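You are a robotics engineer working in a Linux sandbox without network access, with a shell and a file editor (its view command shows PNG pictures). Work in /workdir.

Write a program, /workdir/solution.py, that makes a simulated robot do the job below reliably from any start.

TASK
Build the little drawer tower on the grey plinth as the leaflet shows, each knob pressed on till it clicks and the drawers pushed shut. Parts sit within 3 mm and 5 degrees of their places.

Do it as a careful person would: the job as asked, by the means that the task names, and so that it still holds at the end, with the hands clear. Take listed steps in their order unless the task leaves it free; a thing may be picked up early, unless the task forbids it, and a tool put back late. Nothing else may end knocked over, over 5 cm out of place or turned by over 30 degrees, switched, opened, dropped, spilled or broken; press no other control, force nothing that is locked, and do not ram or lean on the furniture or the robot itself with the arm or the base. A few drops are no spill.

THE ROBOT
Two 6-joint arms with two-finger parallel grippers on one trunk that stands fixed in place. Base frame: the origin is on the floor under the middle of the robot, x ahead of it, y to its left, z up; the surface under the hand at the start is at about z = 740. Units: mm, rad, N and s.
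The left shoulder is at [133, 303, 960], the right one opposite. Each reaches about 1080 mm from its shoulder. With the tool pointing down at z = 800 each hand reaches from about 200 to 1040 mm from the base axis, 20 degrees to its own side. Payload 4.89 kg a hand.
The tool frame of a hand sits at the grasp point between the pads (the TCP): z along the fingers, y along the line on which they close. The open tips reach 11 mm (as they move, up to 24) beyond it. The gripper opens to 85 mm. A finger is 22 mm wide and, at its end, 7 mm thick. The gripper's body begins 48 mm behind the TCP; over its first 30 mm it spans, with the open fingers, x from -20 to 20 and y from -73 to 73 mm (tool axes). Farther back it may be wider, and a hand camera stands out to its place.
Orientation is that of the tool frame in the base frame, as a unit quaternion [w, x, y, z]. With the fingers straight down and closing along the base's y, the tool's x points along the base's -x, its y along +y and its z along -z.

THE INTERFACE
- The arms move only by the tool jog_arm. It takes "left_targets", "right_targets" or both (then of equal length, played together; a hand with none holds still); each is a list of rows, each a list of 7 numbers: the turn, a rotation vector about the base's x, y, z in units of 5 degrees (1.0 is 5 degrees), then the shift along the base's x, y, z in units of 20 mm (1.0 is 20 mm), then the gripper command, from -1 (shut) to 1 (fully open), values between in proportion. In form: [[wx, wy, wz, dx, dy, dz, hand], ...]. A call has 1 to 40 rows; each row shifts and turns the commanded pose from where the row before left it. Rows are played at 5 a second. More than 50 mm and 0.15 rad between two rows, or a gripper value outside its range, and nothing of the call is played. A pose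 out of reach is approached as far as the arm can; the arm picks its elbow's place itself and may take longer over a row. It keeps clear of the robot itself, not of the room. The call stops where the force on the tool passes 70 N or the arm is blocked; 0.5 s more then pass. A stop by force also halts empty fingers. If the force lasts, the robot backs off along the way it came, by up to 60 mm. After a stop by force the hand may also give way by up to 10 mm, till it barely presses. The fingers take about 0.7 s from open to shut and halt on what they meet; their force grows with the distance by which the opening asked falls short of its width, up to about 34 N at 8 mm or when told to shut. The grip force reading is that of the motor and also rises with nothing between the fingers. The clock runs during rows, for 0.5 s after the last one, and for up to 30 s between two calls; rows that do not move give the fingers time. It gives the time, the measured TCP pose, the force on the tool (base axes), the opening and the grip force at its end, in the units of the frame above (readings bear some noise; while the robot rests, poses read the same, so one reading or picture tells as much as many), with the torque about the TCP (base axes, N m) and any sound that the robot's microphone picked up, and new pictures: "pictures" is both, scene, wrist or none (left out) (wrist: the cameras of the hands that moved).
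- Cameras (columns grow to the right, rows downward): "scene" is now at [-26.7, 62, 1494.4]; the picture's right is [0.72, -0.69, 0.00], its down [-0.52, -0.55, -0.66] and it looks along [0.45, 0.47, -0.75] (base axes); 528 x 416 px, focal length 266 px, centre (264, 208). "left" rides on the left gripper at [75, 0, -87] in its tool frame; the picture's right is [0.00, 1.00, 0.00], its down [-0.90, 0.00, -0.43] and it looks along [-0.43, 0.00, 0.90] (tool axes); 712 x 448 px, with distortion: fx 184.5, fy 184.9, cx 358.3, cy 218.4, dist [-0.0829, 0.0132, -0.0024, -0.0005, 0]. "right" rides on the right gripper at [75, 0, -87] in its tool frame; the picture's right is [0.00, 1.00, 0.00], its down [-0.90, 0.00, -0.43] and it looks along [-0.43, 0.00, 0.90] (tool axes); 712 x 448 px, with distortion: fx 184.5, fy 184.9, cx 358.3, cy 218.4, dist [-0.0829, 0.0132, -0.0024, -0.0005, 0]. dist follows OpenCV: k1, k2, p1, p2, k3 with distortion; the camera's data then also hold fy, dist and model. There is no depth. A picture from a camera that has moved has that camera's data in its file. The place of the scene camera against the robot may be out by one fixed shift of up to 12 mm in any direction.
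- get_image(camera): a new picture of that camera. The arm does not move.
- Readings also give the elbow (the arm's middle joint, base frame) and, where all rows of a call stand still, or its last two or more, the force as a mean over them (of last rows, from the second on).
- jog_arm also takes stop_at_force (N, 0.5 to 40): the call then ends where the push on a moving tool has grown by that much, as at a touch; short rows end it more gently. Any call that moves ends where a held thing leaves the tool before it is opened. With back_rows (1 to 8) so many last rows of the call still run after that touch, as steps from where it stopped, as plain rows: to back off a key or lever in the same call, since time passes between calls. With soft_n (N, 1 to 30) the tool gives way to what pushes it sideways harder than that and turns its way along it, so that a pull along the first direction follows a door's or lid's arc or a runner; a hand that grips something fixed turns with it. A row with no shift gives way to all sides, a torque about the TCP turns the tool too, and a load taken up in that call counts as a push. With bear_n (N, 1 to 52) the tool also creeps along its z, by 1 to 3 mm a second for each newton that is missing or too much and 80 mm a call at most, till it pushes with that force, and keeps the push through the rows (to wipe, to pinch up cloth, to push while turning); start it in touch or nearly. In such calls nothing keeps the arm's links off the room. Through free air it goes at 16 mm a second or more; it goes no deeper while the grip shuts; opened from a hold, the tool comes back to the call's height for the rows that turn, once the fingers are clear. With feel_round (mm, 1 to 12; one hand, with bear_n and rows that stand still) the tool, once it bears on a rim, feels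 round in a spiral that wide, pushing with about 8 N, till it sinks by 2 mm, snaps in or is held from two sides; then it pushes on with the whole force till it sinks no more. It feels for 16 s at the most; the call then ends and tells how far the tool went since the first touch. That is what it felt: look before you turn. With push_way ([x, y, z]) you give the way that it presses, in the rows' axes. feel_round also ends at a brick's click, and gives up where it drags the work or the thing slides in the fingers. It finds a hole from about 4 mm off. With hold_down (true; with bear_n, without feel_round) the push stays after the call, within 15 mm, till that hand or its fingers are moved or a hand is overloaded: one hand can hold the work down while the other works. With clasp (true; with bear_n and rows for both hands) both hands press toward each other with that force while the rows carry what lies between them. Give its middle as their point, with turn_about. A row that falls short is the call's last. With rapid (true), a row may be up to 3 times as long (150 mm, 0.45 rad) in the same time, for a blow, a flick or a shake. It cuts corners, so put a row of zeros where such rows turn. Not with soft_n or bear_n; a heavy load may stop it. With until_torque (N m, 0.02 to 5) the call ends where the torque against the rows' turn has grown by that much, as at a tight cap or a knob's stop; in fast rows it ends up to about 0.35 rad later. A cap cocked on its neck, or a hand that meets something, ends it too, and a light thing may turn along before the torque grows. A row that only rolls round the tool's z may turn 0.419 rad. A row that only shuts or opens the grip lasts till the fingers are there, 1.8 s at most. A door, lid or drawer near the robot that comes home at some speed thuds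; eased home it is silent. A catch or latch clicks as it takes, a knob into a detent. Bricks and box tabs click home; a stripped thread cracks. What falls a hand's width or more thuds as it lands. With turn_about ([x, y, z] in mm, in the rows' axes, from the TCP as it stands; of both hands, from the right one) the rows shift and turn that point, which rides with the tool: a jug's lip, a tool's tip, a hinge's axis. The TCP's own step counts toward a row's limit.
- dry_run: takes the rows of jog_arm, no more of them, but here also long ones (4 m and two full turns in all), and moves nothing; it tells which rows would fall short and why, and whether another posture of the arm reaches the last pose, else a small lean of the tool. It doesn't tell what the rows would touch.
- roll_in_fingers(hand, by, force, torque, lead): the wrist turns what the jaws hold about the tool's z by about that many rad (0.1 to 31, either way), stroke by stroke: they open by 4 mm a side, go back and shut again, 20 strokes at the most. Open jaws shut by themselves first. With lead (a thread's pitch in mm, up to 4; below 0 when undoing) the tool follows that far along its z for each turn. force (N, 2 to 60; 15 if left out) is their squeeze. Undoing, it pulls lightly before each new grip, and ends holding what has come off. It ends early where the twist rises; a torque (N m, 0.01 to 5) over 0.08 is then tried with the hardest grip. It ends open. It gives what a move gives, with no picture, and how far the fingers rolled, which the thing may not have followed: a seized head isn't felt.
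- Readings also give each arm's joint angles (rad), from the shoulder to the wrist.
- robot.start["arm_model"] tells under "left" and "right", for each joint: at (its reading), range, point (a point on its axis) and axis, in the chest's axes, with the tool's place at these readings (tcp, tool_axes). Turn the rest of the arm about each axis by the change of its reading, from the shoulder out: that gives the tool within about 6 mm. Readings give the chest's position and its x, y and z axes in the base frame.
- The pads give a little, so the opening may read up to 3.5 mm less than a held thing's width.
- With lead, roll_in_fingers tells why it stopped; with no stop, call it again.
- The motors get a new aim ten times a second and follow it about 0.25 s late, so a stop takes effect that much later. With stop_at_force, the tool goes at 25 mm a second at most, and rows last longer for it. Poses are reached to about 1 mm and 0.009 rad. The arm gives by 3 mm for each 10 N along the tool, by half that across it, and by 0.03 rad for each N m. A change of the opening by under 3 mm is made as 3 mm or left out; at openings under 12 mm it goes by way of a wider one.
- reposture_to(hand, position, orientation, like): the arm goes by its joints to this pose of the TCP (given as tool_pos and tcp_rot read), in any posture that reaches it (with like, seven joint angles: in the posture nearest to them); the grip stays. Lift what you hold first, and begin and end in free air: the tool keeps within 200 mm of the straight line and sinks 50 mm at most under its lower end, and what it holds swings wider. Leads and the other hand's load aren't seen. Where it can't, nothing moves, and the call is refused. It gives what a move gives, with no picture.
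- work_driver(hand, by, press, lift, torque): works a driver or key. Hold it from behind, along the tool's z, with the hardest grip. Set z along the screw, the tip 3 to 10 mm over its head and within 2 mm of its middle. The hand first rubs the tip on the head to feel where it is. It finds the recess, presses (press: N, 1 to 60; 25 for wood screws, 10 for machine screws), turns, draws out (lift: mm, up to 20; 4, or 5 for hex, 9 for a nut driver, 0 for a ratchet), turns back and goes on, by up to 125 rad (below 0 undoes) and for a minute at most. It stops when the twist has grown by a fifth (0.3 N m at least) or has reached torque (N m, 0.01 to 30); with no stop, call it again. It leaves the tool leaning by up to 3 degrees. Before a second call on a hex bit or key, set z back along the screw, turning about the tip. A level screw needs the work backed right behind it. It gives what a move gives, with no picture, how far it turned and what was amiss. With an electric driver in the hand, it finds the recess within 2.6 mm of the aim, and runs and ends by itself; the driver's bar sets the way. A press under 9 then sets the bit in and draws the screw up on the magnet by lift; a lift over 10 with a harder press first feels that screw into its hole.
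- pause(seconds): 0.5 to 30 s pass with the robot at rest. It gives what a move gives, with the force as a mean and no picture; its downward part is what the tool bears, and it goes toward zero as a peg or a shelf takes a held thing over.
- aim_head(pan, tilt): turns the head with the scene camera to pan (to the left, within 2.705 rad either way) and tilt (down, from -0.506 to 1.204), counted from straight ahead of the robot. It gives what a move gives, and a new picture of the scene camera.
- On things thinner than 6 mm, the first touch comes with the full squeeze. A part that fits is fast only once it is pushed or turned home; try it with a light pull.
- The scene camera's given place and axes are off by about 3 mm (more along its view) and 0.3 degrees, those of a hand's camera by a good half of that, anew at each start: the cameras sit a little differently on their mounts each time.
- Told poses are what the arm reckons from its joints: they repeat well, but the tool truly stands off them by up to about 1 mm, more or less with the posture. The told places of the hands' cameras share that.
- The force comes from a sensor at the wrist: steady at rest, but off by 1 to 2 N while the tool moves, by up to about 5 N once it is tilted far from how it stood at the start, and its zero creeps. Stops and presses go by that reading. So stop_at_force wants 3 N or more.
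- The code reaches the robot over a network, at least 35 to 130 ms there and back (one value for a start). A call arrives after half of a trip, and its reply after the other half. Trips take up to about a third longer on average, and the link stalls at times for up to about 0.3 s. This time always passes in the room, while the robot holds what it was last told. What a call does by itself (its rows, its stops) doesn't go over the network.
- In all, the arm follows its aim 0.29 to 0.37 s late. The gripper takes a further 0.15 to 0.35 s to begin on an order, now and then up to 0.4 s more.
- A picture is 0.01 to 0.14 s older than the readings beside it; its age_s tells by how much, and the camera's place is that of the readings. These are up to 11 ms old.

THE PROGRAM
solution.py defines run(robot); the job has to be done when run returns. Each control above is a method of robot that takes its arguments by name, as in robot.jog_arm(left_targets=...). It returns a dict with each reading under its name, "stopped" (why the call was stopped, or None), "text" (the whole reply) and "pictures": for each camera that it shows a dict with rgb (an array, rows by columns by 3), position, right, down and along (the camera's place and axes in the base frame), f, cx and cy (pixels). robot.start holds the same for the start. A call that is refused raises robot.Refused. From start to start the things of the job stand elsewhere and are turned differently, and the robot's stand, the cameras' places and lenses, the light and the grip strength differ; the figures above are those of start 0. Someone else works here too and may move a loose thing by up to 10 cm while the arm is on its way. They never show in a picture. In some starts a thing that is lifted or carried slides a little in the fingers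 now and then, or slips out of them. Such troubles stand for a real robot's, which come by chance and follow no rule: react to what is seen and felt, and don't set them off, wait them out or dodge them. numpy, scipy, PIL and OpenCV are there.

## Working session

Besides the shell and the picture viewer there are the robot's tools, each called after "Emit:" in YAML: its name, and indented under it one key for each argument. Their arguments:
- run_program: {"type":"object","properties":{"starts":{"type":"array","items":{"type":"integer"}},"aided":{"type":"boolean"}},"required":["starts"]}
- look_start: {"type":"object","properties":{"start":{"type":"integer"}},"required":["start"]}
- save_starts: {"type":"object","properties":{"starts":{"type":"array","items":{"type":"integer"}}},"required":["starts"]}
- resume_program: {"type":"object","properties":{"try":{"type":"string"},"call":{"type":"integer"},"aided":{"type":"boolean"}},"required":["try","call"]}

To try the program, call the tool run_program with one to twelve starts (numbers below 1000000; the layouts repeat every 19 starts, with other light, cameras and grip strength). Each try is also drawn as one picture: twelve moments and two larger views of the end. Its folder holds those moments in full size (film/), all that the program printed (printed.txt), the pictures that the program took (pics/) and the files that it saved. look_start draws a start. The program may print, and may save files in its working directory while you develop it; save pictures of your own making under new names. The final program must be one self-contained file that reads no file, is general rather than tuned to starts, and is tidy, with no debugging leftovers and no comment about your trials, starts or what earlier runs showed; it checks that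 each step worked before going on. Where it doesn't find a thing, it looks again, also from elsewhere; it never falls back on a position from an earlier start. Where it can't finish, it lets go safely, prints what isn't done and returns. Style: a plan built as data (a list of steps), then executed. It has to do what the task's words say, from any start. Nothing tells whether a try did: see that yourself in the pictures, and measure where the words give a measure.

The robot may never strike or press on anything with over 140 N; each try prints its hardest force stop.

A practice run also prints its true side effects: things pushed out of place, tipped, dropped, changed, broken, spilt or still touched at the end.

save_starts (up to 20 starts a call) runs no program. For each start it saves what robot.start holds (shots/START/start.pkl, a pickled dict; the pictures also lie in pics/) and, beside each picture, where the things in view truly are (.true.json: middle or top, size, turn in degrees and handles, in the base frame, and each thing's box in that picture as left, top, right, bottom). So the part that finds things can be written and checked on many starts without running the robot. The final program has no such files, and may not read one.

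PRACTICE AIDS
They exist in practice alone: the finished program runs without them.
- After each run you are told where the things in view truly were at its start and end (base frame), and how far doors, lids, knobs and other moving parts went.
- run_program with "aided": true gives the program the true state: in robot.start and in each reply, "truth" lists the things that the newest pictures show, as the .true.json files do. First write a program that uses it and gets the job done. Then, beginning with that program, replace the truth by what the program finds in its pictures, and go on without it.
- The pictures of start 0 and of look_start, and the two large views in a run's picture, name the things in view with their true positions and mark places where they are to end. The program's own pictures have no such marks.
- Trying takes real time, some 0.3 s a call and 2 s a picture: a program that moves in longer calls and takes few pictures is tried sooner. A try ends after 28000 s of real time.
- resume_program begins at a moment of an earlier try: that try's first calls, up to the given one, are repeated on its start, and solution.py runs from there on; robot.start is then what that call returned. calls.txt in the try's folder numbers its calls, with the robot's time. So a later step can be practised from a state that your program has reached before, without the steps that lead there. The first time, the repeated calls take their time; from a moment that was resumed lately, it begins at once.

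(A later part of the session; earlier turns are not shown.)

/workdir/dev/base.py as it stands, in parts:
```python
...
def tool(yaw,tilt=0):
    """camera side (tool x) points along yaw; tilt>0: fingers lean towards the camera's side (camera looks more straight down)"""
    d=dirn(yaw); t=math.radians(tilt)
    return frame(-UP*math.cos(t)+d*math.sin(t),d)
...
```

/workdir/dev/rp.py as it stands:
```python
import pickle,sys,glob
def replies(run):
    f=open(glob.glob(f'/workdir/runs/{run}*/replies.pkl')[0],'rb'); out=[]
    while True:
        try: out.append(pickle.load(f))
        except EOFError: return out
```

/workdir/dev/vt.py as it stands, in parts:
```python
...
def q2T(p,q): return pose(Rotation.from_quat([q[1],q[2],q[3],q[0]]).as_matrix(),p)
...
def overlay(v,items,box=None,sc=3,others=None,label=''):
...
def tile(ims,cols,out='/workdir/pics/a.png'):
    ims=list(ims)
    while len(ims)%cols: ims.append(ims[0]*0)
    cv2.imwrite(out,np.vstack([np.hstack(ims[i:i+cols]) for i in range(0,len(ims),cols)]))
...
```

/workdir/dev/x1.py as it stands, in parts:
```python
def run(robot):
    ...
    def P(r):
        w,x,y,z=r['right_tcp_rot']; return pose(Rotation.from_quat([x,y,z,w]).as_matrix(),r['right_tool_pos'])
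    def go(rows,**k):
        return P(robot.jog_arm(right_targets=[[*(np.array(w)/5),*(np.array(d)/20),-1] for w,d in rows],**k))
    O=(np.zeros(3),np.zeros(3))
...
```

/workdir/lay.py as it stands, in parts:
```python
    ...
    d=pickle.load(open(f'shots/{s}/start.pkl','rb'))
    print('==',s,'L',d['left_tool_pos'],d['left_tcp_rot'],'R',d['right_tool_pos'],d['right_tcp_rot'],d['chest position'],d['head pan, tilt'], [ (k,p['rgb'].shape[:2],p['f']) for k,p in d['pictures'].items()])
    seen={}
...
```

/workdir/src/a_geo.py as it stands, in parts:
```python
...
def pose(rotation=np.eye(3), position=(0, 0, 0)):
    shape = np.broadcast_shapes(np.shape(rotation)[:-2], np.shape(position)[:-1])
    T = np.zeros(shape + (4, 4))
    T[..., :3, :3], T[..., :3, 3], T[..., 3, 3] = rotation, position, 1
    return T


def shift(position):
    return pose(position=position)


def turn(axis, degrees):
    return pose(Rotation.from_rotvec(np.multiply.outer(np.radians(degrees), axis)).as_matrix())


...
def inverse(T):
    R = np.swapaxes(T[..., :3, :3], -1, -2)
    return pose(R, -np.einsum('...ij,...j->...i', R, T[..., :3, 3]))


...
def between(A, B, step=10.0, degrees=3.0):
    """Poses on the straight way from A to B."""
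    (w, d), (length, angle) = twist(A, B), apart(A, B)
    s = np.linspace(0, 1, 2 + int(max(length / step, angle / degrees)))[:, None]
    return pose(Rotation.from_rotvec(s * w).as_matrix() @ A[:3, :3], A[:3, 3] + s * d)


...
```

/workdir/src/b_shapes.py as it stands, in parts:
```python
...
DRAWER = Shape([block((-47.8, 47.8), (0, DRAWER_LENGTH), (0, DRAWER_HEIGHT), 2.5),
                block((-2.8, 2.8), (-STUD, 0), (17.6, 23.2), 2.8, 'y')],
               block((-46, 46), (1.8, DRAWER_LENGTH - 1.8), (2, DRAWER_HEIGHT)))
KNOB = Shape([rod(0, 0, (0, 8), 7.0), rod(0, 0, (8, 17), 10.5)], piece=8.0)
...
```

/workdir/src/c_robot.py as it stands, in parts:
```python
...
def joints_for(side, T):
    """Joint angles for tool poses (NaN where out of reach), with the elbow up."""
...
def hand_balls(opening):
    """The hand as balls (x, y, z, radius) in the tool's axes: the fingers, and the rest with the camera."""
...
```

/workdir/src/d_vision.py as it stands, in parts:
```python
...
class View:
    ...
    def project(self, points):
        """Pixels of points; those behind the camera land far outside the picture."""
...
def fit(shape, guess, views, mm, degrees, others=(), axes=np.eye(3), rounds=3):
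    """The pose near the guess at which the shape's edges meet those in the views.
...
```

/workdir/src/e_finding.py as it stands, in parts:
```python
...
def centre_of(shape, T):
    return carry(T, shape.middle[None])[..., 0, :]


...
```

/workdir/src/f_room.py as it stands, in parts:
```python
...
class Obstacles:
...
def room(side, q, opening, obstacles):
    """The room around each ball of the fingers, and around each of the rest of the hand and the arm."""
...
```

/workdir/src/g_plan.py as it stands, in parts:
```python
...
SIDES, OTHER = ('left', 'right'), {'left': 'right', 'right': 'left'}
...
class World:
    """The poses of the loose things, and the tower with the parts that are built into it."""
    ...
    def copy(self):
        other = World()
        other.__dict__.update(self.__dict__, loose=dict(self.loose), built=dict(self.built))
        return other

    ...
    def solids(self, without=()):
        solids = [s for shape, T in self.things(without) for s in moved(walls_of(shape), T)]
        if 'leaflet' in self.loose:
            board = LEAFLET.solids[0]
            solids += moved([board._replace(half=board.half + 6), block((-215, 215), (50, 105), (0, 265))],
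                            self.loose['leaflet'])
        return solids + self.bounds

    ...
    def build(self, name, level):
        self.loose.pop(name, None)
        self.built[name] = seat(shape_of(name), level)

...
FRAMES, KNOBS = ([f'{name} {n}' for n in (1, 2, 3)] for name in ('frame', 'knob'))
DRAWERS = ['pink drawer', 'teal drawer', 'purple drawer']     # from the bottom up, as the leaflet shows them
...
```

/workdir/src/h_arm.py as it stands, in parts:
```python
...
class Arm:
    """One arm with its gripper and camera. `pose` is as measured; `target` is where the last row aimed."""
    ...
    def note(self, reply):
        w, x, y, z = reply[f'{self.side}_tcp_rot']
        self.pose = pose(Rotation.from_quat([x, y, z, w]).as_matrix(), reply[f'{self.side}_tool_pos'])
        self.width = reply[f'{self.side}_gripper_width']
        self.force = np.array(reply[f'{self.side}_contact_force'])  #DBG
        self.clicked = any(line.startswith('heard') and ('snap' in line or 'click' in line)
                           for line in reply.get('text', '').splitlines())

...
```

```bash
cd /workdir; sed -n '/^STEP slide in/,$p' runs/019_start10/log.txt | cut -c1-170
```

```text
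STEP slide in teal drawer 1 # 100
  take teal drawer right 1.28 grip (46.9 23.1 48.7|-105.4 105.4 36.3) # 101
   sharpen teal drawer 0.67 69 change (-0.1 0.8 -1.0|0.1 -0.0 0.1) [true off [-0.4  0.4  1.1] yaw -0.9]
   width 2.9 at (-0.2 0.2 -0.1|-0.2 -0.1 0.1)
   in hand teal drawer 0.71 53 change (-0.2 0.1 0.5|-0.2 -0.1 -0.2) w 2.9
   vantage -0.55 [-110.   55.   -0.] 20 # 110
     fit 0.65 53 (-0.9 0.2 0.1|0.3 0.8 -0.0)
   in hand teal drawer 0.61 53 change (0.3 0.1 0.2|-0.5 -0.1 0.1) w 2.9
   tower 0.62 150 change (0.4 0.9 -0.3|0.1 0.2 -0.4) [0.09 0.14 0.08] [true off [ 0.8 -1.  -0.4] yaw 0.5]
     fit 0.65 53 (-1.1 -0.1 0.5|-0.1 0.9 -0.2)
   in hand teal drawer 0.62 53 change (0.1 -0.1 0.1|0.6 -0.1 0.0) w 2.9
   ready (0.5 -119.6 1.5|-0.1 -0.1 0.0)
      #117 stopped in row 4 (right hand): force's l | 
   in 64.8 (-0.3 -114.9 1.5|-0.1 -0.1 0.0) [ 1.3 -1.3 -2. ]
SETBACK 118 the teal drawer stuck
   vantage -0.55 [-110.   55.    0.] 20 # 118
   in hand teal drawer 0.62 53 change (-0.2 0.1 -0.1|-0.6 0.2 -0.0) w 2.9
   tower 0.62 148 change (-0.1 1.1 -0.1|0.0 0.1 -0.0) [0.09 0.14 0.08] [true off [ 0.7 -1.5 -0.6] yaw -0.6]
     fit 0.65 53 (-1.0 -0.0 0.6|-0.1 0.9 -0.1)
   in hand teal drawer 0.63 53 change (0.1 -0.1 0.1|0.6 -0.1 0.0) w 2.9
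   ready (0.1 -119.6 1.1|-0.1 -0.1 0.2)
   in 0.9 (0.8 -50.9 0.9|-0.1 -0.0 0.3) [ 0.9  0.2 -1.4]
   tower 0.66 119 change (-0.2 3.8 0.3|0.1 -0.1 0.3) [0.24 0.17 0.14] [true off [ 1.  -0.6 -0.3] yaw -0.3]
   check teal drawer 0.64 49 (0.7 -3.8 -0.5|0.3 0.3 -0.2) [0.42 0.19 0.32]
STEP push shut teal drawer 1 # 128
   pushed 1.2 [-0.4  1.1 -0.2]
   vantage -0.62 [ 55. 110.  90.] 0 # 132
   tower 0.61 246 change (-0.4 0.5 -0.7|-0.5 -0.2 -0.1) [0.07 0.05 0.07] [true off [-0.4 -0.5 -1. ] yaw -0.4]
   check teal drawer 0.61 19 (0.6 -0.6 0.9|-0.3 -0.0 0.6) [0.34 0.18 0.46]
STEP slide in pink drawer 0 # 134
  take pink drawer right 1.1 grip (-46.9 25.9 42.3|-110.4 110.4 29.6) # 134
   sharpen pink drawer 0.61 77 change (0.5 0.5 -1.0|0.2 -0.1 0.2) [true off [0.2 0.4 1.3] yaw -0.8]
   width 2.9 at (-0.1 0.3 0.2|-0.0 0.2 0.0)
   in hand pink drawer 0.60 56 change (-0.0 -0.4 -0.2|-0.0 0.0 -0.0) w 2.9
   vantage -0.22 [110. -55.  45.] -20 # 142
   in hand pink drawer 0.47 56 change (-0.3 0.9 -0.2|0.5 0.0 0.1) w 2.9
   tower 0.68 109 change (0.5 1.2 0.7|0.3 0.1 -0.2) [0.47 0.25 0.19] [true off [ 0.3 -1.7 -0.3] yaw -0.5]
   in hand pink drawer 0.61 56 change (0.1 -0.7 0.0|0.0 -0.1 -0.3) w 2.9
   ready (0.4 -119.8 1.2|0.4 0.1 -0.1)
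      #149 stopped in row 18 (right hand): force's  | 
   in 1.6 (-0.8 -51.2 1.3|0.4 0.1 -0.1) [ 0.6  0.2 -1.3]
   tower 0.69 83 change (-0.9 -0.4 -0.1|0.0 0.0 0.1) [0.17 0.26 0.2 ] [true off [ 0.5 -0.7 -0.4] yaw -0.5]
   check pink drawer 0.68 51 (-0.3 -0.9 -0.7|0.6 -0.2 -0.1) [0.22 0.38 0.36]
STEP push shut pink drawer 0 # 152
   pushed 1.7 [-2.3  2.6 -1. ]
   vantage -0.53 [-0. -0. 45.] 0 # 156
   tower 0.73 73 change (0.7 1.4 0.5|-0.0 -0.0 0.0) [0.29 0.27 0.18] [true off [ 0.2 -1.2  0.1] yaw -0.5]
   check pink drawer 0.78 25 (-0.2 -1.2 -0.1|-0.2 -0.2 0.0) [0.59 0.44 0.35]
STEP slide in purple drawer 2 # 158
  take purple drawer right 1.32 grip (46.9 23.1 48.7|-105.4 105.4 36.3) # 158
   sharpen purple drawer 0.57 69 change (0.2 0.7 -1.7|0.3 -0.1 0.1) [true off [-0.3  1.1  0.4] yaw -0.6]
   width 2.9 at (0.4 0.2 0.4|-0.0 -0.1 -0.2)
   in hand purple drawer 0.71 53 change (-0.3 -0.3 0.6|-0.1 0.3 -0.1) w 2.9
   vantage -0.59 [-55. 110.  90.] 0 # 166
   in hand purple drawer 0.63 53 change (-0.1 -0.4 0.3|-0.4 -0.3 -0.1) w 2.9
   tower 0.59 197 change (-0.6 -0.7 -0.7|-0.1 0.1 0.2) [0.09 0.1  0.15] [true off [-0.  -0.3 -0.6] yaw -0.3]
     fit 0.66 53 (0.0 -0.3 -1.4|-0.1 -0.1 -0.0)
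     fit 0.65 53 (-0.0 -0.3 -1.3|-0.1 -0.1 -0.0)
   in hand purple drawer 0.62 53 change (0.9 0.0 0.1|0.5 0.1 0.4) w 2.9
   ready (0.3 -119.9 0.8|0.1 -0.0 -0.1)
      #173 stopped in row 4 (right hand): force's l | 
   in 63.9 (-0.4 -114.0 0.4|-0.0 -0.1 0.0) [ 0.7  0.1 -2.2]
SETBACK 174 the purple drawer stuck
   vantage -0.6 [-55. 110.  90.] 0 # 174
   in hand purple drawer 0.64 53 change (-1.0 0.0 -0.1|-0.6 -0.1 -0.4) w 2.9
   tower 0.63 197 change (0.1 0.8 0.3|0.0 -0.0 0.0) [0.09 0.1  0.15] [true off [ 0.6 -0.9 -0.3] yaw -0.3]
   in hand purple drawer 0.65 53 change (0.8 0.3 -0.2|-0.3 0.2 0.4) w 2.9
   ready (0.1 -119.8 0.8|-0.1 -0.2 -0.1)
   in 1.4 (-1.1 -50.3 0.6|-0.1 -0.2 -0.1) [ 1.4  0.  -1.5]
   tower 0.64 148 change (-0.3 1.5 -0.9|0.1 -0.0 -0.0) [0.23 0.15 0.17] [true off [ 2.  -1.5 -1.2] yaw -0.3]
   check purple drawer 0.67 50 (-0.7 -1.2 0.3|0.5 0.0 -0.5) [0.4  0.2  0.31]
STEP push shut purple drawer 2 # 184
      #187 stopped in row 15 (right hand): force's  | 
   pushed 3.2 [ 2.6  0.3 -1.3]
   vantage -0.78 [ -0. 110.  90.] 0 # 188
   tower 0.51 235 change (0.2 -1.8 0.7|-0.5 -0.1 0.2) [0.04 0.04 0.07] [true off [ 0.4  0.3 -0.5] yaw -0.1]
   check purple drawer 0.60 34 (-0.4 -2.4 0.6|-0.3 0.0 -0.2) [0.2  0.14 0.37]
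STEP press on knob 1 0 # 190
  take knob 1 left 0.57 grip (-9.4 0.0 27.5|166.3 0.0 68.9) # 192
   sharpen knob 1 0.73 9 change (0.2 -0.3 0.9|-0.0 0.1 -0.0) [true off [0.2 0.1 0.4] yaw -33.1]
   width 20.8 at (0.4 -0.3 -0.4|0.1 0.0 -0.4)
     fit 0.99 5 (-2.1 -0.0 1.5|-0.0 2.8 -0.0)
   in hand knob 1 0.99 5 change (1.0 0.0 -2.0|-0.0 -2.8 -0.0) w 20.8
   vantage -0.61 [110.  55.  45.] -20 # 200
     fit 0.99 5 (-1.0 -0.0 1.4|-0.0 0.2 -0.0)
     fit 0.99 5 (-1.3 -0.0 1.6|-0.0 0.3 -0.0)
   in hand knob 1 0.95 5 change (0.1 -0.0 -0.6|-0.0 -0.0 -0.0) w 20.8
   tower 0.56 166 change (-0.3 0.3 0.7|0.6 0.1 0.2) [0.12 0.05 0.07] [true off [0.8 0.4 0.2] yaw 0.1]
      #207 stopped in row 9 (right hand): force's l | 
   hold (1.1 0.0 1.0|0.1 -0.7 -0.1) [-2.  -2.2 33.8]
     fit 0.97 4 (2.1 -0.0 -1.5|-0.0 0.5 -0.0)
   in hand knob 1 0.97 4 change (0.7 0.0 3.2|-0.0 -0.5 -0.0) w 20.8
   tower 0.67 41 change (-0.6 -0.6 0.1|-0.2 0.0 -0.1) [0.36 0.33 0.18] [true off [0.6 1.2 0.4] yaw -0.0]
   check pink drawer 0.79 8 (-0.1 -0.1 0.5|-0.1 0.0 -0.0) [0.43 0.39 0.28]
   ready (0.1 0.2 10.5|0.1 0.1 0.2)
      #213 stopped in row 9 (left hand): force's li | 
   pressed (0.3 -0.1 6.4|0.1 -0.3 0.2) [-1.2 -2.2 -0.2] False
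SETBACK 214 the knob 1 did not click
   vantage -0.61 [110.  55.  45.] -20 # 216
     fit 0.97 4 (-2.7 -0.0 2.5|-0.0 -0.8 -0.0)
     fit 0.99 4 (-0.2 0.0 0.6|0.0 -0.8 0.0)
   in hand knob 1 0.97 4 change (-0.8 0.0 -3.8|-0.0 0.8 0.0) w 20.8
   tower 0.56 165 change (-0.0 1.4 0.3|0.2 0.0 -0.1) [0.12 0.05 0.07] [true off [ 0.8 -0.6  0.7] yaw -0.1]
      #221 stopped in row 9 (right hand): force's l | 
   hold (1.0 -0.2 1.6|0.3 -1.1 -0.4) [-2.1 -2.5 33.6]
     fit 0.97 5 (2.4 -0.1 -2.2|-0.0 1.0 -0.0)
   in hand knob 1 0.97 5 change (0.8 0.1 3.4|-0.0 -1.0 -0.0) w 20.8
   tower 0.65 41 change (-0.4 -0.6 -0.4|-0.2 -0.1 0.0) [0.37 0.33 0.18] [true off [0.5 0.1 0.3] yaw -0.1]
   check pink drawer 0.79 8 (-0.0 -0.1 0.4|-0.1 -0.0 0.0) [0.42 0.39 0.28]
   ready (0.2 -0.3 10.9|0.0 0.0 0.2)
      #227 stopped in row 9 (left hand): force's li | 
   pressed (0.1 0.1 6.1|0.0 -0.4 0.2) [-1.1 -1.8 -0.5] False
SETBACK 228 the knob 1 did not click
   vantage -0.61 [110.  55.  45.] -20 # 230
     fit 0.98 4 (-2.5 0.0 2.1|0.0 -0.6 0.0)
   in hand knob 1 0.98 4 change (-0.8 -0.0 -3.3|0.0 0.6 0.0) w 20.8
   tower 0.57 165 change (-0.1 1.0 0.3|0.4 -0.1 0.2) [0.11 0.05 0.07] [true off [ 0.3 -0.3  0.6] yaw 0.1]
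      #235 stopped in row 9 (right hand): force's l | 
   hold (1.0 -0.3 1.4|0.1 -1.0 -0.2) [-0.9 -2.3 34.1]
     fit 0.9 5 (1.9 -0.1 -1.4|-0.0 0.5 -0.0)
   in hand knob 1 0.90 5 change (0.7 0.1 2.4|-0.0 -0.5 -0.0) w 20.8
   tower 0.79 39 change (-0.9 -0.5 -0.2|-0.4 0.1 -0.1) [0.37 0.32 0.17] [true off [0.4 0.7 0.4] yaw 0.0]
   check pink drawer 0.71 9 (-0.2 -0.1 -0.2|0.0 -0.0 -0.0) [0.43 0.39 0.28]
   ready (0.2 -0.2 10.8|-0.1 0.1 -0.1)
      #241 stopped in row 13 (left hand): force's l | heard: snap
   pressed (1.3 -0.7 0.2|-0.2 -0.7 -0.0) [-1.7 -1.5 -1.1] True
   tower 0.75 96 change (-0.4 1.6 -0.0|0.1 0.0 -0.0) [0.32 0.31 0.16] [true off [0.9 0.1 0.3] yaw -0.0]
   check knob 1 0.53 8 (-0.1 -0.2 -0.1|0.1 -0.2 0.0) [1.11 0.83 0.51]
STEP press on knob 2 1 # 247
  take knob 2 left 0.48 grip (-9.4 0.0 27.5|166.3 0.0 68.9) # 249
   sharpen knob 2 0.79 9 change (0.1 0.1 0.6|0.4 0.2 0.0) [true off [ 0.7 -0.3  0.4] yaw -118.0]
   width 20.8 at (0.1 0.5 0.2|-0.0 -0.0 0.2)
     fit 0.98 5 (-1.8 0.0 1.2|0.0 2.7 0.0)
   in hand knob 2 0.98 5 change (0.8 -0.0 -1.6|0.0 -2.7 0.0) w 20.8
   vantage -0.6 [110.  55.  45.] -20 # 256
     fit 0.99 5 (-1.1 0.0 1.5|0.0 0.2 0.0)
   in hand knob 2 0.99 5 change (0.3 -0.0 -1.8|0.0 -0.2 0.0) w 20.8
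   tower 0.54 241 change (0.6 -0.2 -0.7|-0.2 -0.0 -0.2) [0.09 0.03 0.05] [true off [ 0.5 -0.3 -0.4] yaw -0.3]
      #262 stopped in row 9 (right hand): force's l | 
   hold (-0.0 -0.7 0.7|0.1 -0.8 -0.0) [-1.8 -2.  34. ]
     fit 0.95 4 (-1.7 0.1 2.9|0.0 -0.9 0.0)
     fit 0.98 6 (-1.5 -0.0 0.9|-0.0 1.9 -0.0)
   in hand knob 2 0.95 4 change (0.2 -0.1 -3.4|0.0 0.9 0.0) w 20.8
   tower 0.75 102 change (-0.6 -0.4 0.6|0.2 -0.0 -0.0) [0.23 0.2  0.15] [true off [0.5 0.4 0.3] yaw -0.3]
   check teal drawer 0.64 8 (-0.0 -0.1 -0.3|0.1 -0.0 -0.0) [0.47 0.4  0.28]
   ready (0.2 0.1 11.1|-0.0 -0.1 -0.2)
      #268  | heard: snap
   pressed (0.7 -0.8 -6.7|-0.1 0.1 0.4) [-3.3 -1.3 -0.7] True
   tower 0.69 177 change (-0.8 1.3 -0.0|0.2 0.1 0.3) [0.19 0.21 0.09] [true off [2.  0.3 0.2] yaw 0.1]
   check knob 2 0.53 8 (1.2 0.4 0.7|0.0 -0.1 -0.0) [1.11 0.85 0.54]
STEP press on knob 3 2 # 274
  take knob 3 left 0.5 grip (-9.4 0.0 27.5|166.3 0.0 68.9) # 276
   sharpen knob 3 0.77 9 change (-0.7 0.7 0.5|0.3 0.3 -0.0) [true off [0.5 0.2 0.4] yaw -36.0]
   width 20.8 at (0.6 -0.0 0.4|0.2 -0.1 -0.0)
     fit 0.98 5 (-1.7 -0.1 1.4|-0.0 2.6 -0.0)
   in hand knob 3 0.98 5 change (1.0 0.1 -1.7|-0.0 -2.6 -0.0) w 20.8
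   vantage -0.8 [ -0. 110.  90.] 0 # 283
     fit 1.0 5 (-0.9 -0.0 1.1|-0.0 0.1 -0.0)
   in hand knob 3 0.97 5 change (0.0 0.0 -0.4|-0.0 -0.0 -0.0) w 20.8
   tower 0.53 242 change (0.5 -0.0 -0.5|-0.1 -0.2 0.1) [0.04 0.05 0.06] [true off [ 1.7 -0.1 -0.3] yaw 0.1]
      #289 stopped in row 9 (right hand): force's l | 
   hold (0.4 -0.4 0.9|0.1 -0.9 -0.2) [-2.2 -2.9 32.9]
     fit 0.91 4 (-2.1 -0.1 3.3|-0.0 -1.1 -0.0)
     fit 0.95 6 (-1.6 -0.1 1.0|-0.0 2.2 -0.0)
   in hand knob 3 0.91 4 change (0.1 0.0 -3.6|-0.0 1.1 -0.0) w 20.8
   tower 0.60 173 change (-0.7 0.2 0.8|0.2 0.0 -0.2) [0.18 0.15 0.13] [true off [ 1.3 -0.7  0.5] yaw -0.1]
   check purple drawer 0.96 8 (-0.4 -0.1 0.6|-0.2 -0.0 -0.0) [0.49 0.31 0.28]
   ready (0.5 -0.1 11.0|-0.3 -0.1 -0.1)
      #295  | heard: snap
   pressed (1.1 -0.0 -5.0|-0.0 -0.4 -0.0) [-7.9  0.3 -2.6] True
   tower 0.61 221 change (-1.2 0.7 -0.1|-0.0 0.1 0.4) [0.2  0.16 0.12] [true off [ 2.5 -0.1  0.4] yaw 0.3]
   check knob 3 0.50 8 (1.0 -1.1 0.3|-0.0 -0.2 -0.0) [1.21 0.69 0.51]
calls 305 cpu 88
```

```bash
cd /workdir; ls -la --time-style=full-iso runs/019_start10/ runs/019_start17/ | grep -E 'solution|log.txt|film.png'; ls -la --time-style=full-iso runs/019_start17/pics | sed -n '4,5p;$p';ls -la --time-style=full-iso runs/019_start10/pics | sed -n '4,5p;$p'
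cat >> dev/vt.py <<'EOF'
from rp import replies
class Replay:
    """views of a recorded run: Replay('019_start10').view(call)"""
    def __init__(s,run):
        s.R=replies(run); st=s.R[0][2]
        class Rb: start=st
        s.arms={k:Arm(Rb,k) for k in SIDES}
    def arm(s,i):
        side=s.R[i][1]['camera']; a=s.arms[side]; j=i
        while s.R[j][0]=='get_image': j-=1
        a.note(s.R[j][2]); a.picture=s.R[i][2]['pictures'][side]; return a
    def view(s,i): a=s.arm(i); return a.view(a.pose)
    def pics(s): return [i for i,r in enumerate(s.R) if r[0]=='get_image']
    def truth(s,i): return s.R[i][2].get('truth')
def parse(t):
    a,b=t.strip('()').split('|'); return pose(Rotation.from_rotvec(np.radians(np.array(b.split(),float))).as_matrix(),np.array(a.split(),float))
EOF
cd dev; python - <<'EOF'
from vt import *
P=Replay('019_start10'); print(P.pics())
ims=[]
g=parse('(-9.4 0.0 27.5|166.3 0.0 68.9)')
for i in (200,202,210,258):
    i=min(j for j in P.pics() if j>=i); v=P.view(i)
    ims.append(overlay(v,[(KNOB,v.tool@inverse(g))],box=(300,220,420,310),sc=5,label=i))
g=parse('(46.9 23.1 48.7|-105.4 105.4 36.3)')
for i in (110,114):
    i=min(j for j in P.pics() if j>=i); v=P.view(i)
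    ims.append(overlay(v,[(DRAWER,v.tool@inverse(g))],box=(345,160,545,310),sc=3,label=i))
tile(ims,2)
EOF
```

```text
-rw-r--r--  1 agent agent  1360391 1970-01-01 00:00:00.000000000 +0000 film.png
-rw-r--r--  1 agent agent    16259 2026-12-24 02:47:51.495532052 +0000 log.txt
-rw-r--r--  1 agent agent    92000 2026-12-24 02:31:14.817012479 +0000 solution.py
-rw-r--r--  1 agent agent  1378902 1970-01-01 00:00:00.000000000 +0000 film.png
-rw-r--r--  1 agent agent    15539 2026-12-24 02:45:31.787526946 +0000 log.txt
-rw-r--r--  1 agent agent    92000 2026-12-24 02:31:16.667580729 +0000 solution.py
-rw-r--r-- 1 agent agent    275 1970-01-01 00:00:00.000000000 +0000 000_left.json
-rw-r--r-- 1 agent agent 443806 1970-01-01 00:00:00.000000000 +0000 000_left.png
-rw-r--r-- 1 agent agent 381653 1970-01-01 00:00:00.000000000 +0000 310_right.png
-rw-r--r-- 1 agent agent    274 1970-01-01 00:00:00.000000000 +0000 000_left.json
-rw-r--r-- 1 agent agent 402244 1970-01-01 00:00:00.000000000 +0000 000_left.png
-rw-r--r-- 1 agent agent 362457 1970-01-01 00:00:00.000000000 +0000 341_left.png
[5, 7, 9, 12, 14, 17, 19, 21, 23, 27, 29, 31, 34, 39, 41, 43, 49, 51, 56, 58, 60, 66, 68, 73, 75, 77, 83, 85, 90, 92, 94, 100, 105, 110, 112, 114, 120, 122, 128, 134, 137, 142, 144, 146, 152, 158, 161, 166, 168, 170, 176, 178, 184, 190, 195, 200, 202, 210, 218, 224, 232, 238, 245, 251, 256, 258, 265, 272, 278, 283, 285, 292, 300]
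```

View /workdir/pics/a.png

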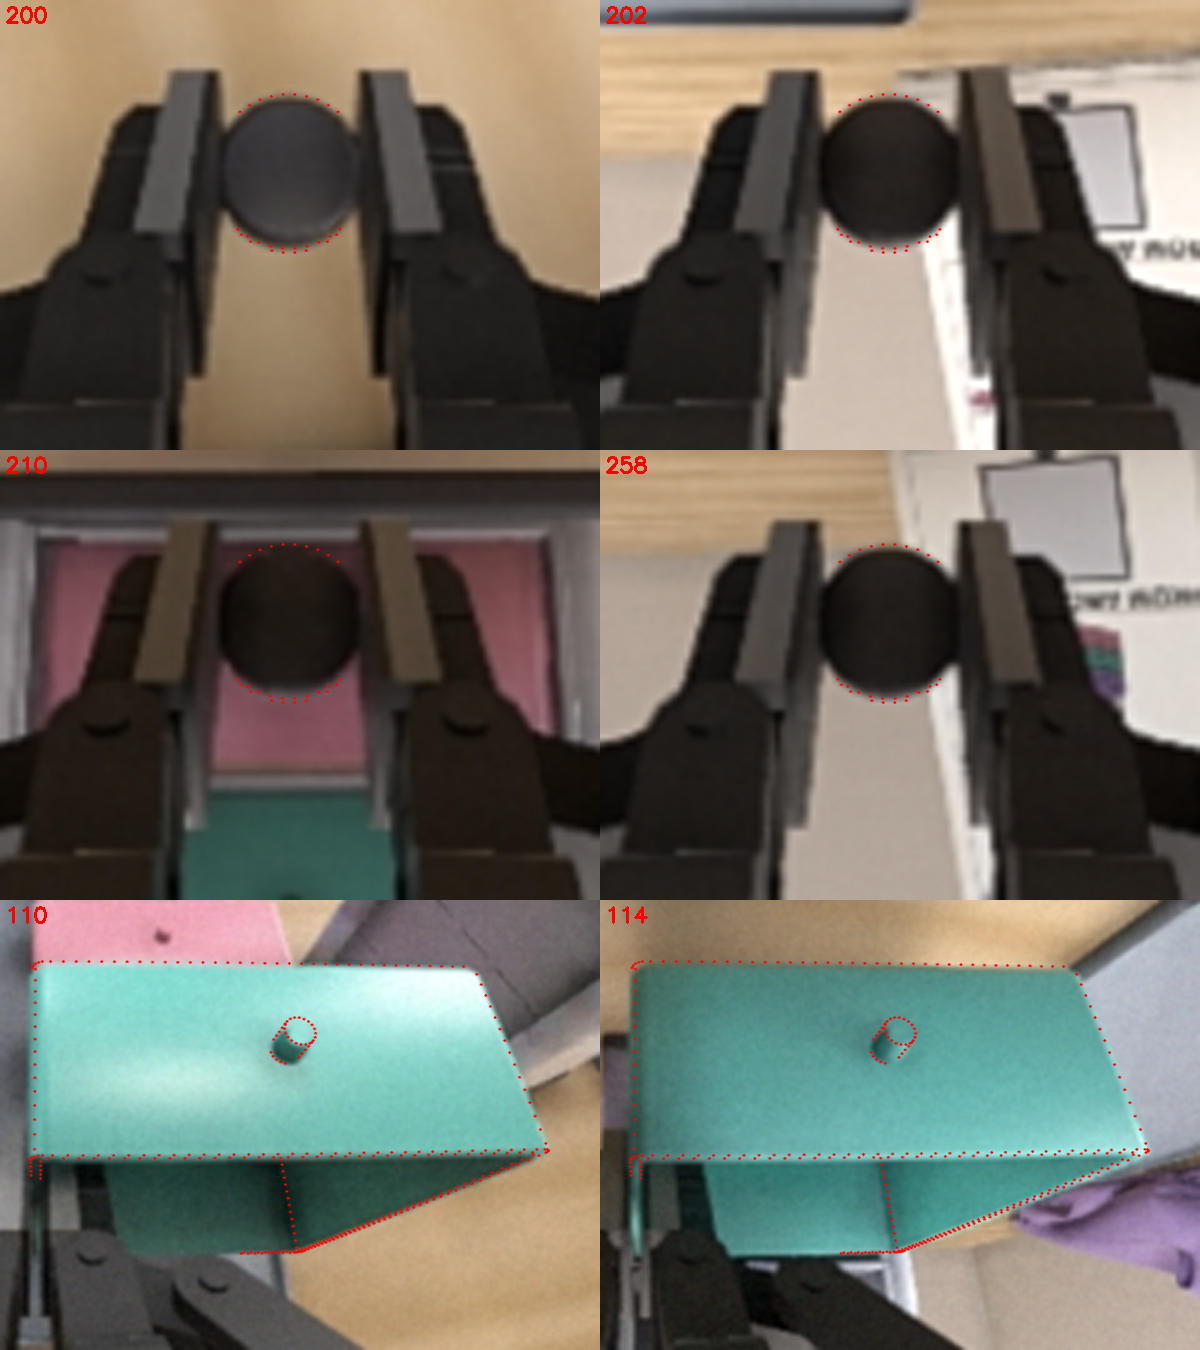

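```bash
cd /workdir/dev; python - <<'EOF'
from vt import *
P=Replay('019_start10')
ims=[]
for i,c in ((195,(513,-213,740)),(251,(610,-144,744)),(278,(539,-76,744))):
    v=P.view(i); f=fit(KNOB,shift(c),[v],(1,1,.3),0.1); u=v.project(centre_of(KNOB,f.pose)).astype(int)
    b=(u[0]-20,u[1]-20,u[0]+20,u[1]+20)
    ims+= [overlay(v,[],box=b,sc=8,label=i),overlay(v,[(KNOB,f.pose)],box=b,sc=8,label=round(f.support,2))]
for i in (272,300):
    v=P.view(i); ims.append(overlay(v,[],box=(318,205,398,285),sc=4,label=i))
tile(ims,4)
EOF
sed -n '/^STEP press on knob 1/,$p' ../runs/019_start17/log.txt | grep -v '  fit ' | cut -c1-150 | head -70; grep -E 'ready|   in [0-9]|seated|site' ../runs/019_start17/log.txt | cut -c1-120 | head -14
```

```text
STEP press on knob 1 0 # 183
  take knob 1 right 0.71 grip (-9.4 0.0 27.5|166.3 0.0 68.9) # 183
   sharpen knob 1 0.65 9 change (0.1 -0.2 0.4|-0.0 0.4 -0.0) [true off [ 0.1 -1.1  0.4] yaw 36.9]
   width 20.8 at (-0.4 -0.2 -0.1|0.2 -0.0 -0.2)
   in hand knob 1 0.97 5 change (0.9 0.1 -2.0|-0.0 -1.9 -0.0) w 20.8
   vantage -0.6 [110.  55.  45.] -20 # 190
   in hand knob 1 0.97 5 change (0.1 0.0 -0.3|-0.0 -0.0 -0.0) w 20.8
   tower 0.55 166 change (-0.4 -0.1 0.7|0.3 0.1 0.2) [0.08 0.11 0.07] [true off [-0.2  0.8  0.1] yaw 0.2]
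      #196 stopped in row 9 (left hand): force's li | 
   hold (0.0 -0.3 0.9|-0.3 -0.8 0.1) [-3.7  0.9 33.5]
   in hand knob 1 0.96 4 change (-0.4 0.0 -2.6|0.0 0.5 -0.0) w 20.5
   tower 0.79 44 change (0.4 -0.5 -0.1|-0.1 -0.1 0.1) [0.3  0.38 0.17] [true off [ 0.   0.3 -0. ] yaw 0.3]
   check pink drawer 0.84 10 (-0.1 -0.4 -0.3|0.0 0.0 -0.0) [0.33 0.43 0.27]
   ready (-0.5 -0.4 10.6|0.1 0.2 0.2)
      #202  | heard: snap
   pressed (-0.1 1.1 -5.0|0.3 -0.1 -0.3) [-3.6 -6.8  0.9] True
   tower 0.65 104 change (1.2 0.4 0.3|0.3 0.1 -0.4) [0.35 0.32 0.11] [true off [0.3 0.4 0.3] yaw -0.1]
   check knob 1 0.62 8 (1.6 -1.4 0.7|0.0 0.3 -0.0) [0.39 1.32 0.52]
STEP press on knob 2 1 # 209
  take knob 2 right 0.49 grip (-9.4 0.0 27.5|166.3 0.0 68.9) # 210
   sharpen knob 2 0.75 8 change (0.1 -0.6 0.3|0.7 0.3 0.0) [true off [ 0.4 -1.3  0.5] yaw -142.9]
   width 20.8 at (-0.1 -0.6 0.3|-0.0 -0.2 -0.3)
   in hand knob 2 0.97 5 change (1.8 0.1 -2.8|-0.0 -1.7 -0.0) w 20.8
   vantage -0.66 [-110.   55.    0.] 20 # 217
   in hand knob 2 0.92 5 change (0.7 0.0 -3.2|-0.0 -1.9 -0.0) w 21.1
   tower 0.41 250 change (-0.8 2.9 0.4|-0.3 0.0 0.1) [0.08 0.06 0.05] [true off [-0.   3.4  0.6] yaw 0.0]
      #222 stopped in row 9 (left hand): force's li | 
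   hold (0.4 0.3 1.4|-0.2 -0.9 0.2) [-4.6  0.3 35.4]
   in hand knob 2 0.87 5 change (0.8 0.0 -3.2|-0.0 -1.0 -0.0) w 20.8
   tower 0.50 113 change (-0.3 -1.1 -1.2|0.1 -0.1 -0.5) [0.22 0.3  0.16] [true off [-0.5  2.4 -0.6] yaw -0.5]
   check teal drawer 0.63 11 (0.8 -0.2 0.5|-0.1 0.1 0.1) [0.42 0.46 0.27]
   ready (-0.0 -0.1 10.6|0.1 -0.1 0.3)
      #228 stopped in row 13 (right hand): force's  | 
   pressed (1.1 0.3 0.5|0.3 -0.4 0.1) [-0.5 -1.6  0.2] False
SETBACK 229 the knob 2 did not click
   vantage -0.7 [-110.  110.    0.] 0 # 231
   in hand knob 2 0.94 4 change (-0.4 0.1 3.0|-0.0 -0.5 -0.0) w 20.8
   tower 0.43 301 change (1.6 -1.0 0.6|-0.1 -0.1 0.3) [0.06 0.04 0.03] [true off [0.8 1.1 0. ] yaw -0.1]
      #236 stopped in row 9 (left hand): force's li | 
   hold (0.2 0.2 0.8|-0.3 -0.8 -0.1) [-3.3  0.1 33.8]
   in hand knob 2 0.95 4 change (0.2 0.0 -0.3|-0.0 0.0 0.0) w 20.8
   tower 0.53 122 change (0.6 -0.2 -0.1|0.0 0.0 -0.1) [0.23 0.21 0.12] [true off [ 1.4  0.8 -0.1] yaw -0.2]
   check teal drawer 0.91 12 (-0.0 -0.2 0.6|-0.2 0.1 -0.0) [0.37 0.45 0.26]
   ready (-0.1 0.3 10.9|0.2 -0.0 -0.1)
      #242 stopped in row 13 (right hand): force's  | 
   pressed (1.0 0.6 0.9|0.2 -0.5 -0.0) [ 0.  -0.2  0.2] False
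SETBACK 243 the knob 2 did not click
   vantage -0.71 [-110.  110.   -0.] 0 # 245
   in hand knob 2 0.96 4 change (-0.1 0.1 0.5|-0.0 -0.0 -0.0) w 20.5
   tower 0.44 298 change (-0.1 1.1 -0.1|-0.0 0.1 0.3) [0.06 0.04 0.03] [true off [ 0.4  0.9 -0.2] yaw 0.1]
      #250 stopped in row 9 (left hand): force's li | 
   hold (0.4 -0.5 0.5|-0.4 -0.8 0.3) [-4.3 -0.4 34.8]
   in hand knob 2 0.95 4 change (0.2 -0.0 -0.4|0.0 0.0 0.0) w 20.5
   tower 0.53 121 change (0.6 -0.5 0.2|0.1 0.1 -0.1) [0.22 0.21 0.12] [true off [1.  0.3 0. ] yaw 0.0]
   check teal drawer 0.94 10 (-0.2 -0.2 0.6|-0.2 0.0 -0.0) [0.37 0.45 0.27]
   ready (-0.1 -0.4 11.1|-0.2 -0.1 0.4)
   pressed (1.2 0.8 -2.6|0.3 -0.5 -0.3) [ -4.2 -13.3  -2.1] False
SETBACK 258 the knob 2 did not click
   vantage -0.71 [-110.  110.    0.] 0 # 260
   in hand knob 2 0.85 5 change (-3.3 -0.1 -6.7|0.0 2.1 0.0) w 20.8
   tower 0.15 286 change (-10.3 -0.8 0.7|0.0 -0.0 -0.8) [0.09 0.09 0.07] [true off [ 25.7 -27.7   0.7] yaw 50.2]
SETBACK 262 the tower is not where it was
   vantage -0.7 [-110.  110.    0.] 0 # 262
   in hand knob 2 0.81 5 change (-0.1 -0.1 -0.4|0.0 0.0 -0.0) w 20.8
   tower 0.15 289 change (-7.5 0.2 0.6|-0.0 -0.0 1.1) [0.1  0.1  0.08] [true off [ 28.7 -26.2   0.6] yaw 52.1]
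SETBACK 265 the tower is not where it was
   vantage -0.69 [-110.  110.    0.] 0 # 265
   in hand knob 2 0.76 5 change (-0.1 0.0 0.2|-0.0 -0.0 0.0) w 20.8
   tower 0.14 292 change (-2.0 -2.4 -1.6|-0.0 0.1 -2.5) [0.1  0.09 0.07] [true off [ 33.6 -29.7  -1.5] yaw 47.5]
SETBACK 267 the tower is not where it was
site (0.0 0.0 0.0|0.0 0.0 -168.0) {'sites': np.int64(364), 'least': np.float64(4.532005494253025), 'parts': [('purple dr
   seated (0.2 0.3 1.1|0.2 0.0 0.1) [-0.6  0.2  0.2]
   seated (0.6 0.7 0.4|0.2 0.0 0.1) [-0.9  0.4  1.6]
   seated (-0.0 -0.3 0.3|0.2 -0.0 -0.1) [-0.4  0.7  1.9]
   seated (0.0 0.5 -0.9|0.1 -0.1 -0.1) [ 1.1 -0.4 -0.9]
   ready (-0.4 -120.5 0.9|-0.2 0.3 0.1)
   in 1.1 (-0.6 -50.3 0.7|0.3 -0.2 -0.3) [-0.1  0.  -1.1]
   ready (0.3 -119.5 1.4|0.3 -0.0 0.2)
   in 1.6 (0.5 -51.4 1.8|-0.1 -0.0 -0.2) [-0.2 -2.  -1. ]
   ready (-0.6 -120.2 1.2|0.2 0.3 -0.0)
   in 64.3 (0.7 -114.5 1.7|-0.2 0.2 0.1) [-0.3  0.  -0.8]
   ready (0.5 -119.8 0.8|0.1 -0.1 -0.1)
   in 1.4 (-1.2 -50.5 1.1|0.1 -0.1 -0.2) [ 0.1 -1.  -0.1]
   ready (-0.5 -0.4 10.6|0.1 0.2 0.2)
```

View /workdir/pics/a.png

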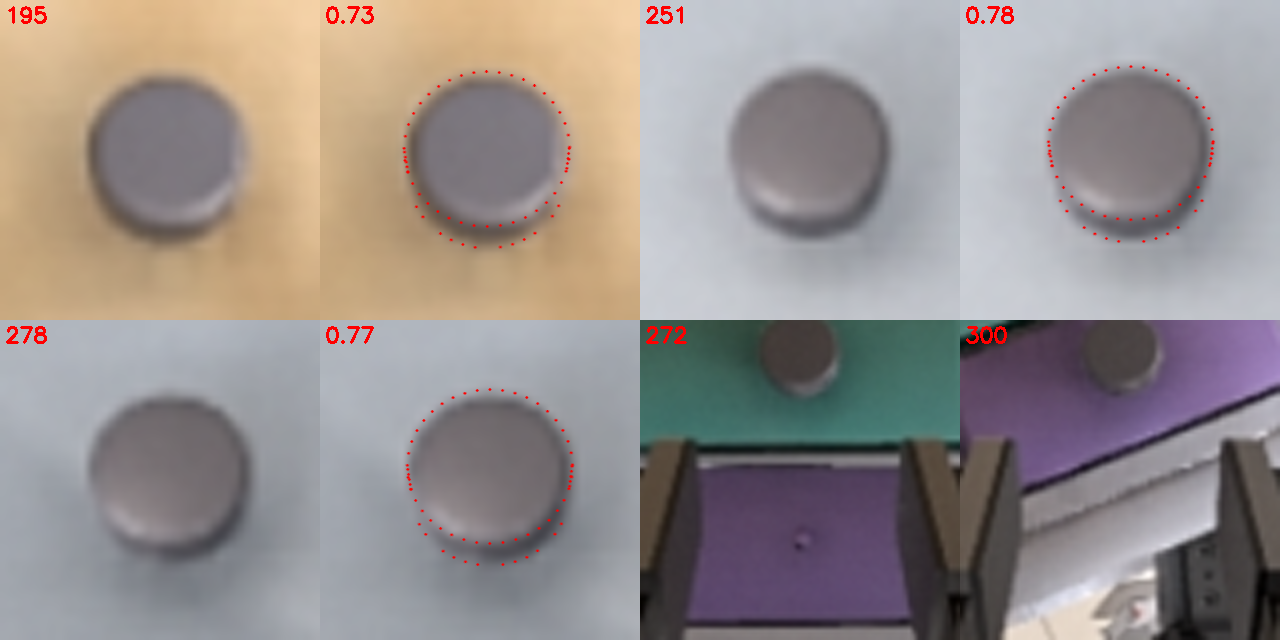

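```bash
cd /workdir/dev; python - <<'EOF'
from vt import *
R=replies('019_start17')
for i in range(250,264):
    n,kw,r=R[i]
    t=[(x['name'][-8:],x['centre'],x['yaw'],x['tilt']) for x in r.get('truth') or [] if 'plinth' in x['name'] or 'top' in x['name'] or 'teal' in x['name']]
    print(i,n,[(k[:5],len(v)) if isinstance(v,list) else (k,v) for k,v in kw.items()],r.get('left_tool_pos'),r.get('left_contact_force'),r.get('right_tool_pos'),r.get('right_contact_force'),t[:1])
EOF
```

```text
250 jog_arm [('left_', 9), ('stop_at_force', 5.0)] [794.7, 114.0, 927.5] [-0.2, -1.0, -0.1] [764.2, -11.7, 825.8] [-0.6, 0.0, -0.6] [('y plinth', [793.0, 114.0, 748.0], -10.0, 0)]
251 jog_arm [('left_', 5), ('bear_n', 35), ('hold_down', True), ('push_', 3)] [794.5, 114.0, 927.2] [-4.3, -0.4, 34.8] [763.4, -11.8, 826.7] [-0.7, -0.3, -0.5] [('y plinth', [793.0, 114.0, 748.0], -10.0, 0)]
252 jog_arm [('right', 2)] [794.8, 114.1, 927.2] [-3.7, -0.3, 34.6] [766.5, -0.2, 825.2] [-0.4, 0.4, -0.3] [('y plinth', [793.0, 114.0, 748.0], -10.0, 0)]
253 get_image [('camera', 'right')] None None None None [('y plinth', [793.0, 114.0, 748.0], -10.0, 0)]
254 jog_arm [('right', 2)] [794.9, 114.0, 927.2] [-3.3, -0.5, 34.5] [769.0, 10.8, 826.7] [0.2, -0.9, -0.9] [('y plinth', [793.0, 114.0, 748.0], -10.0, 0)]
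255 jog_arm [('right', 2)] [794.9, 114.0, 927.2] [-3.1, -0.4, 34.1] [769.0, 15.7, 826.2] [0.2, -0.7, -0.4] [('y plinth', [793.0, 113.0, 748.0], -10.0, 0)]
256 jog_arm [('right', 13), ('stop_at_force', 18.0)] [795.2, 114.2, 927.2] [-2.3, 0.9, 34.1] [772.9, 29.0, 826.1] [-4.2, -13.3, -2.1] [('y plinth', [794.0, 114.0, 748.0], -10.0, 0)]
257 jog_arm [('right', 4)] [795.2, 114.2, 927.2] [-2.5, 0.2, 34.7] [768.4, 4.8, 826.4] [2.3, -0.3, -1.2] [('y plinth', [794.0, 114.0, 748.0], -10.0, 0)]
258 jog_arm [('right', 2)] [795.3, 114.1, 927.4] [-2.1, 0.1, 34.1] [767.7, -0.5, 826.5] [0.6, 1.2, -1.3] [('y plinth', [794.0, 114.0, 748.0], -10.0, 0)]
259 jog_arm [('left_', 7)] [795.1, 114.2, 952.2] [0.1, -0.6, -0.2] [768.3, -0.6, 825.6] [0.2, -0.3, 1.0] [('y plinth', [794.0, 114.0, 748.0], -10.0, 0)]
260 jog_arm [('left_', 2)] [793.6, 114.1, 972.3] [-0.3, -0.7, -0.7] [768.3, -0.6, 825.5] [0.7, 0.1, 0.8] [('y plinth', [794.0, 114.0, 748.0], -10.0, 0)]
261 jog_arm [('right', 14)] [794.6, 113.8, 972.4] [-0.1, -0.7, -0.6] [675.4, 114.5, 824.3] [-2.5, -1.2, -1.0] [('y plinth', [758.0, 143.0, 748.0], -61.0, 0)]
262 get_image [('camera', 'right')] None None None None [('y plinth', [758.0, 143.0, 748.0], -61.0, 0)]
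263 jog_arm [('right', 3)] [794.5, 113.9, 972.4] [-0.2, -0.6, -0.3] [674.8, 110.1, 825.4] [-1.1, 4.7, 2.1] [('y plinth', [758.0, 143.0, 748.0], -61.0, 0)]
```

```bash
cd /workdir/dev; python - <<'EOF'
from vt import *
R=replies('019_start17')
w=World(); w.tower=shift((794,114,740))@turn(Z,-10); w.built={'plinth':np.eye(4)}
for k,n in enumerate(FRAMES+['top']): w.build(n,k)
for k,n in enumerate(DRAWERS): w.build(n,k)
w.build('knob 1',0)
ob=Obstacles(w.solids())
r=R[260][2]; T=q2T(r['right_tool_pos'],r['right_tcp_rot'])
for row in R[261][1]['right_targets']:
    T0=T.copy(); T=T.copy(); T[:3,:3]=Rotation.from_rotvec(np.radians(5*np.array(row[:3]))).as_matrix()@T[:3,:3]; T[:3,3]+=20*np.array(row[3:6])
    f,b=room('right',joints_for('right',between(T0,T,5)),21,ob)
    L=inverse(w.tower)@T
    print(L[:3,3].round(),'z',L[:3,2].round(2),'y',L[:3,1].round(2),f.min().round(1),b.min().round(1),b.min(0).argmin())
print(hand_balls(21)[1])
print(R[261][2]['text'])
EOF
ls ../runs/019_start17/film
```

```text
[ -37. -118.  103.] z [ 0.4   0.78 -0.48] y [-0.77  0.   -0.64] 31.5 40.0 0
[ -71. -119.  120.] z [ 0.35  0.8  -0.49] y [-0.82  0.   -0.57] 33.5 40.0 0
[ -71. -119.  120.] z [ 0.35  0.8  -0.49] y [-0.82  0.   -0.57] 34.5 40.0 0
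[ -71. -119.  120.] z [ 0.35  0.8  -0.49] y [-0.82  0.   -0.57] 34.5 40.0 0
[ -91. -107.  109.] z [ 0.31  0.83 -0.47] y [-0.76 -0.07 -0.64] 27.2 40.0 0
[-112.  -96.   99.] z [ 0.28  0.85 -0.44] y [-0.7  -0.14 -0.71] 27.2 40.0 0
[-133.  -86.   89.] z [ 0.24  0.87 -0.42] y [-0.61 -0.2  -0.76] 32.6 40.0 0
[-133.  -86.   89.] z [ 0.24  0.87 -0.42] y [-0.61 -0.2  -0.76] 40.0 40.0 0
[-133.  -86.   89.] z [ 0.24  0.87 -0.42] y [-0.61 -0.2  -0.76] 40.0 40.0 0
[-125.  -63.   84.] z [ 0.31  0.84 -0.44] y [-0.65 -0.15 -0.74] 36.6 39.0 8
[-120.  -41.   83.] z [ 0.38  0.8  -0.46] y [-0.69 -0.08 -0.72] 35.0 28.2 8
[-116.  -20.   85.] z [ 0.45  0.77 -0.46] y [-0.71 -0.   -0.71] 35.8 26.7 8
[-116.  -20.   85.] z [ 0.45  0.77 -0.46] y [-0.71 -0.   -0.71] 36.0 27.3 8
[-116.  -20.   85.] z [ 0.45  0.77 -0.46] y [-0.71 -0.   -0.71] 36.0 27.3 8
[[   0.      0.   -105.     42.  ]
 [   0.      0.   -145.     42.  ]
 [   0.      0.   -190.     42.  ]
 [  45.      0.   -100.     22.  ]
 [  72.      0.    -92.     24.  ]
 [ -10.    -18.5   -18.71   11.  ]
 [  10.    -18.5   -18.71   11.  ]
 [   0.    -20.5    -5.71   12.  ]
 [   0.    -32.5   -24.71   15.  ]
 [   0.    -15.25  -52.     22.  ]
 [   0.    -43.25  -57.     17.  ]
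 [   0.    -54.    -76.     20.  ]
 [   0.    -20.    -76.     26.  ]
 [ -10.     18.5   -18.71   11.  ]
 [  10.     18.5   -18.71   11.  ]
 [   0.     20.5    -5.71   12.  ]
 [   0.     32.5   -24.71   15.  ]
 [   0.     15.25  -52.     22.  ]
 [   0.     43.25  -57.     17.  ]
 [   0.     54.    -76.     20.  ]
 [   0.     20.    -76.     26.  ]]
clock: 591.6
left_tool_pos: [794.6, 113.8, 972.4]
left_tcp_rot: [0.171, 0.277, 0.944, -0.048]
left_contact_force: [-0.1, -0.7, -0.6]
left_mean force: [-0.03, -0.8, -0.41]
left_ft_torque: [0.11, -0.06, 0.07]
left_gripper_width: 0.0
left_grasp_force: 27.4
left_joint angles: [0.187, 0.602, 0.0, 1.344, 2.281, 1.443, -0.361]
left_elbow: [295.0, 369.0, 1310.0]
right_tool_pos: [675.4, 114.5, 824.3]
right_tcp_rot: [-0.523, 0.663, -0.535, 0.013]
right_contact_force: [-2.5, -1.2, -1.0]
right_mean force: [-1.95, -1.66, -1.25]
right_ft_torque: [0.08, 0.01, 0.18]
right_gripper_width: 20.8
right_grasp_force: 33.8
right_joint angles: [0.436, 0.99, 0.0, 1.665, 3.716, 1.19, -1.121]
right_elbow: [379.0, -263.0, 1192.9]
right joints allow a turn about the tool's z of: [4.189, -1.92]
chest position: [-0.1, 0.1, 959.9]
chest axes: [[1.0, 0.0, 0.0001], [0.0, 1.0, 0.0], [-0.0001, 0.0, 1.0]]
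head pan, tilt: [0.082, 0.806]
00_0s.png
01_25s.png
02_54s.png
03_85s.png
04_146s.png
05_177s.png
06_222s.png
07_266s.png
08_335s.png
09_423s.png
10_513s.png
11_601s.png
```

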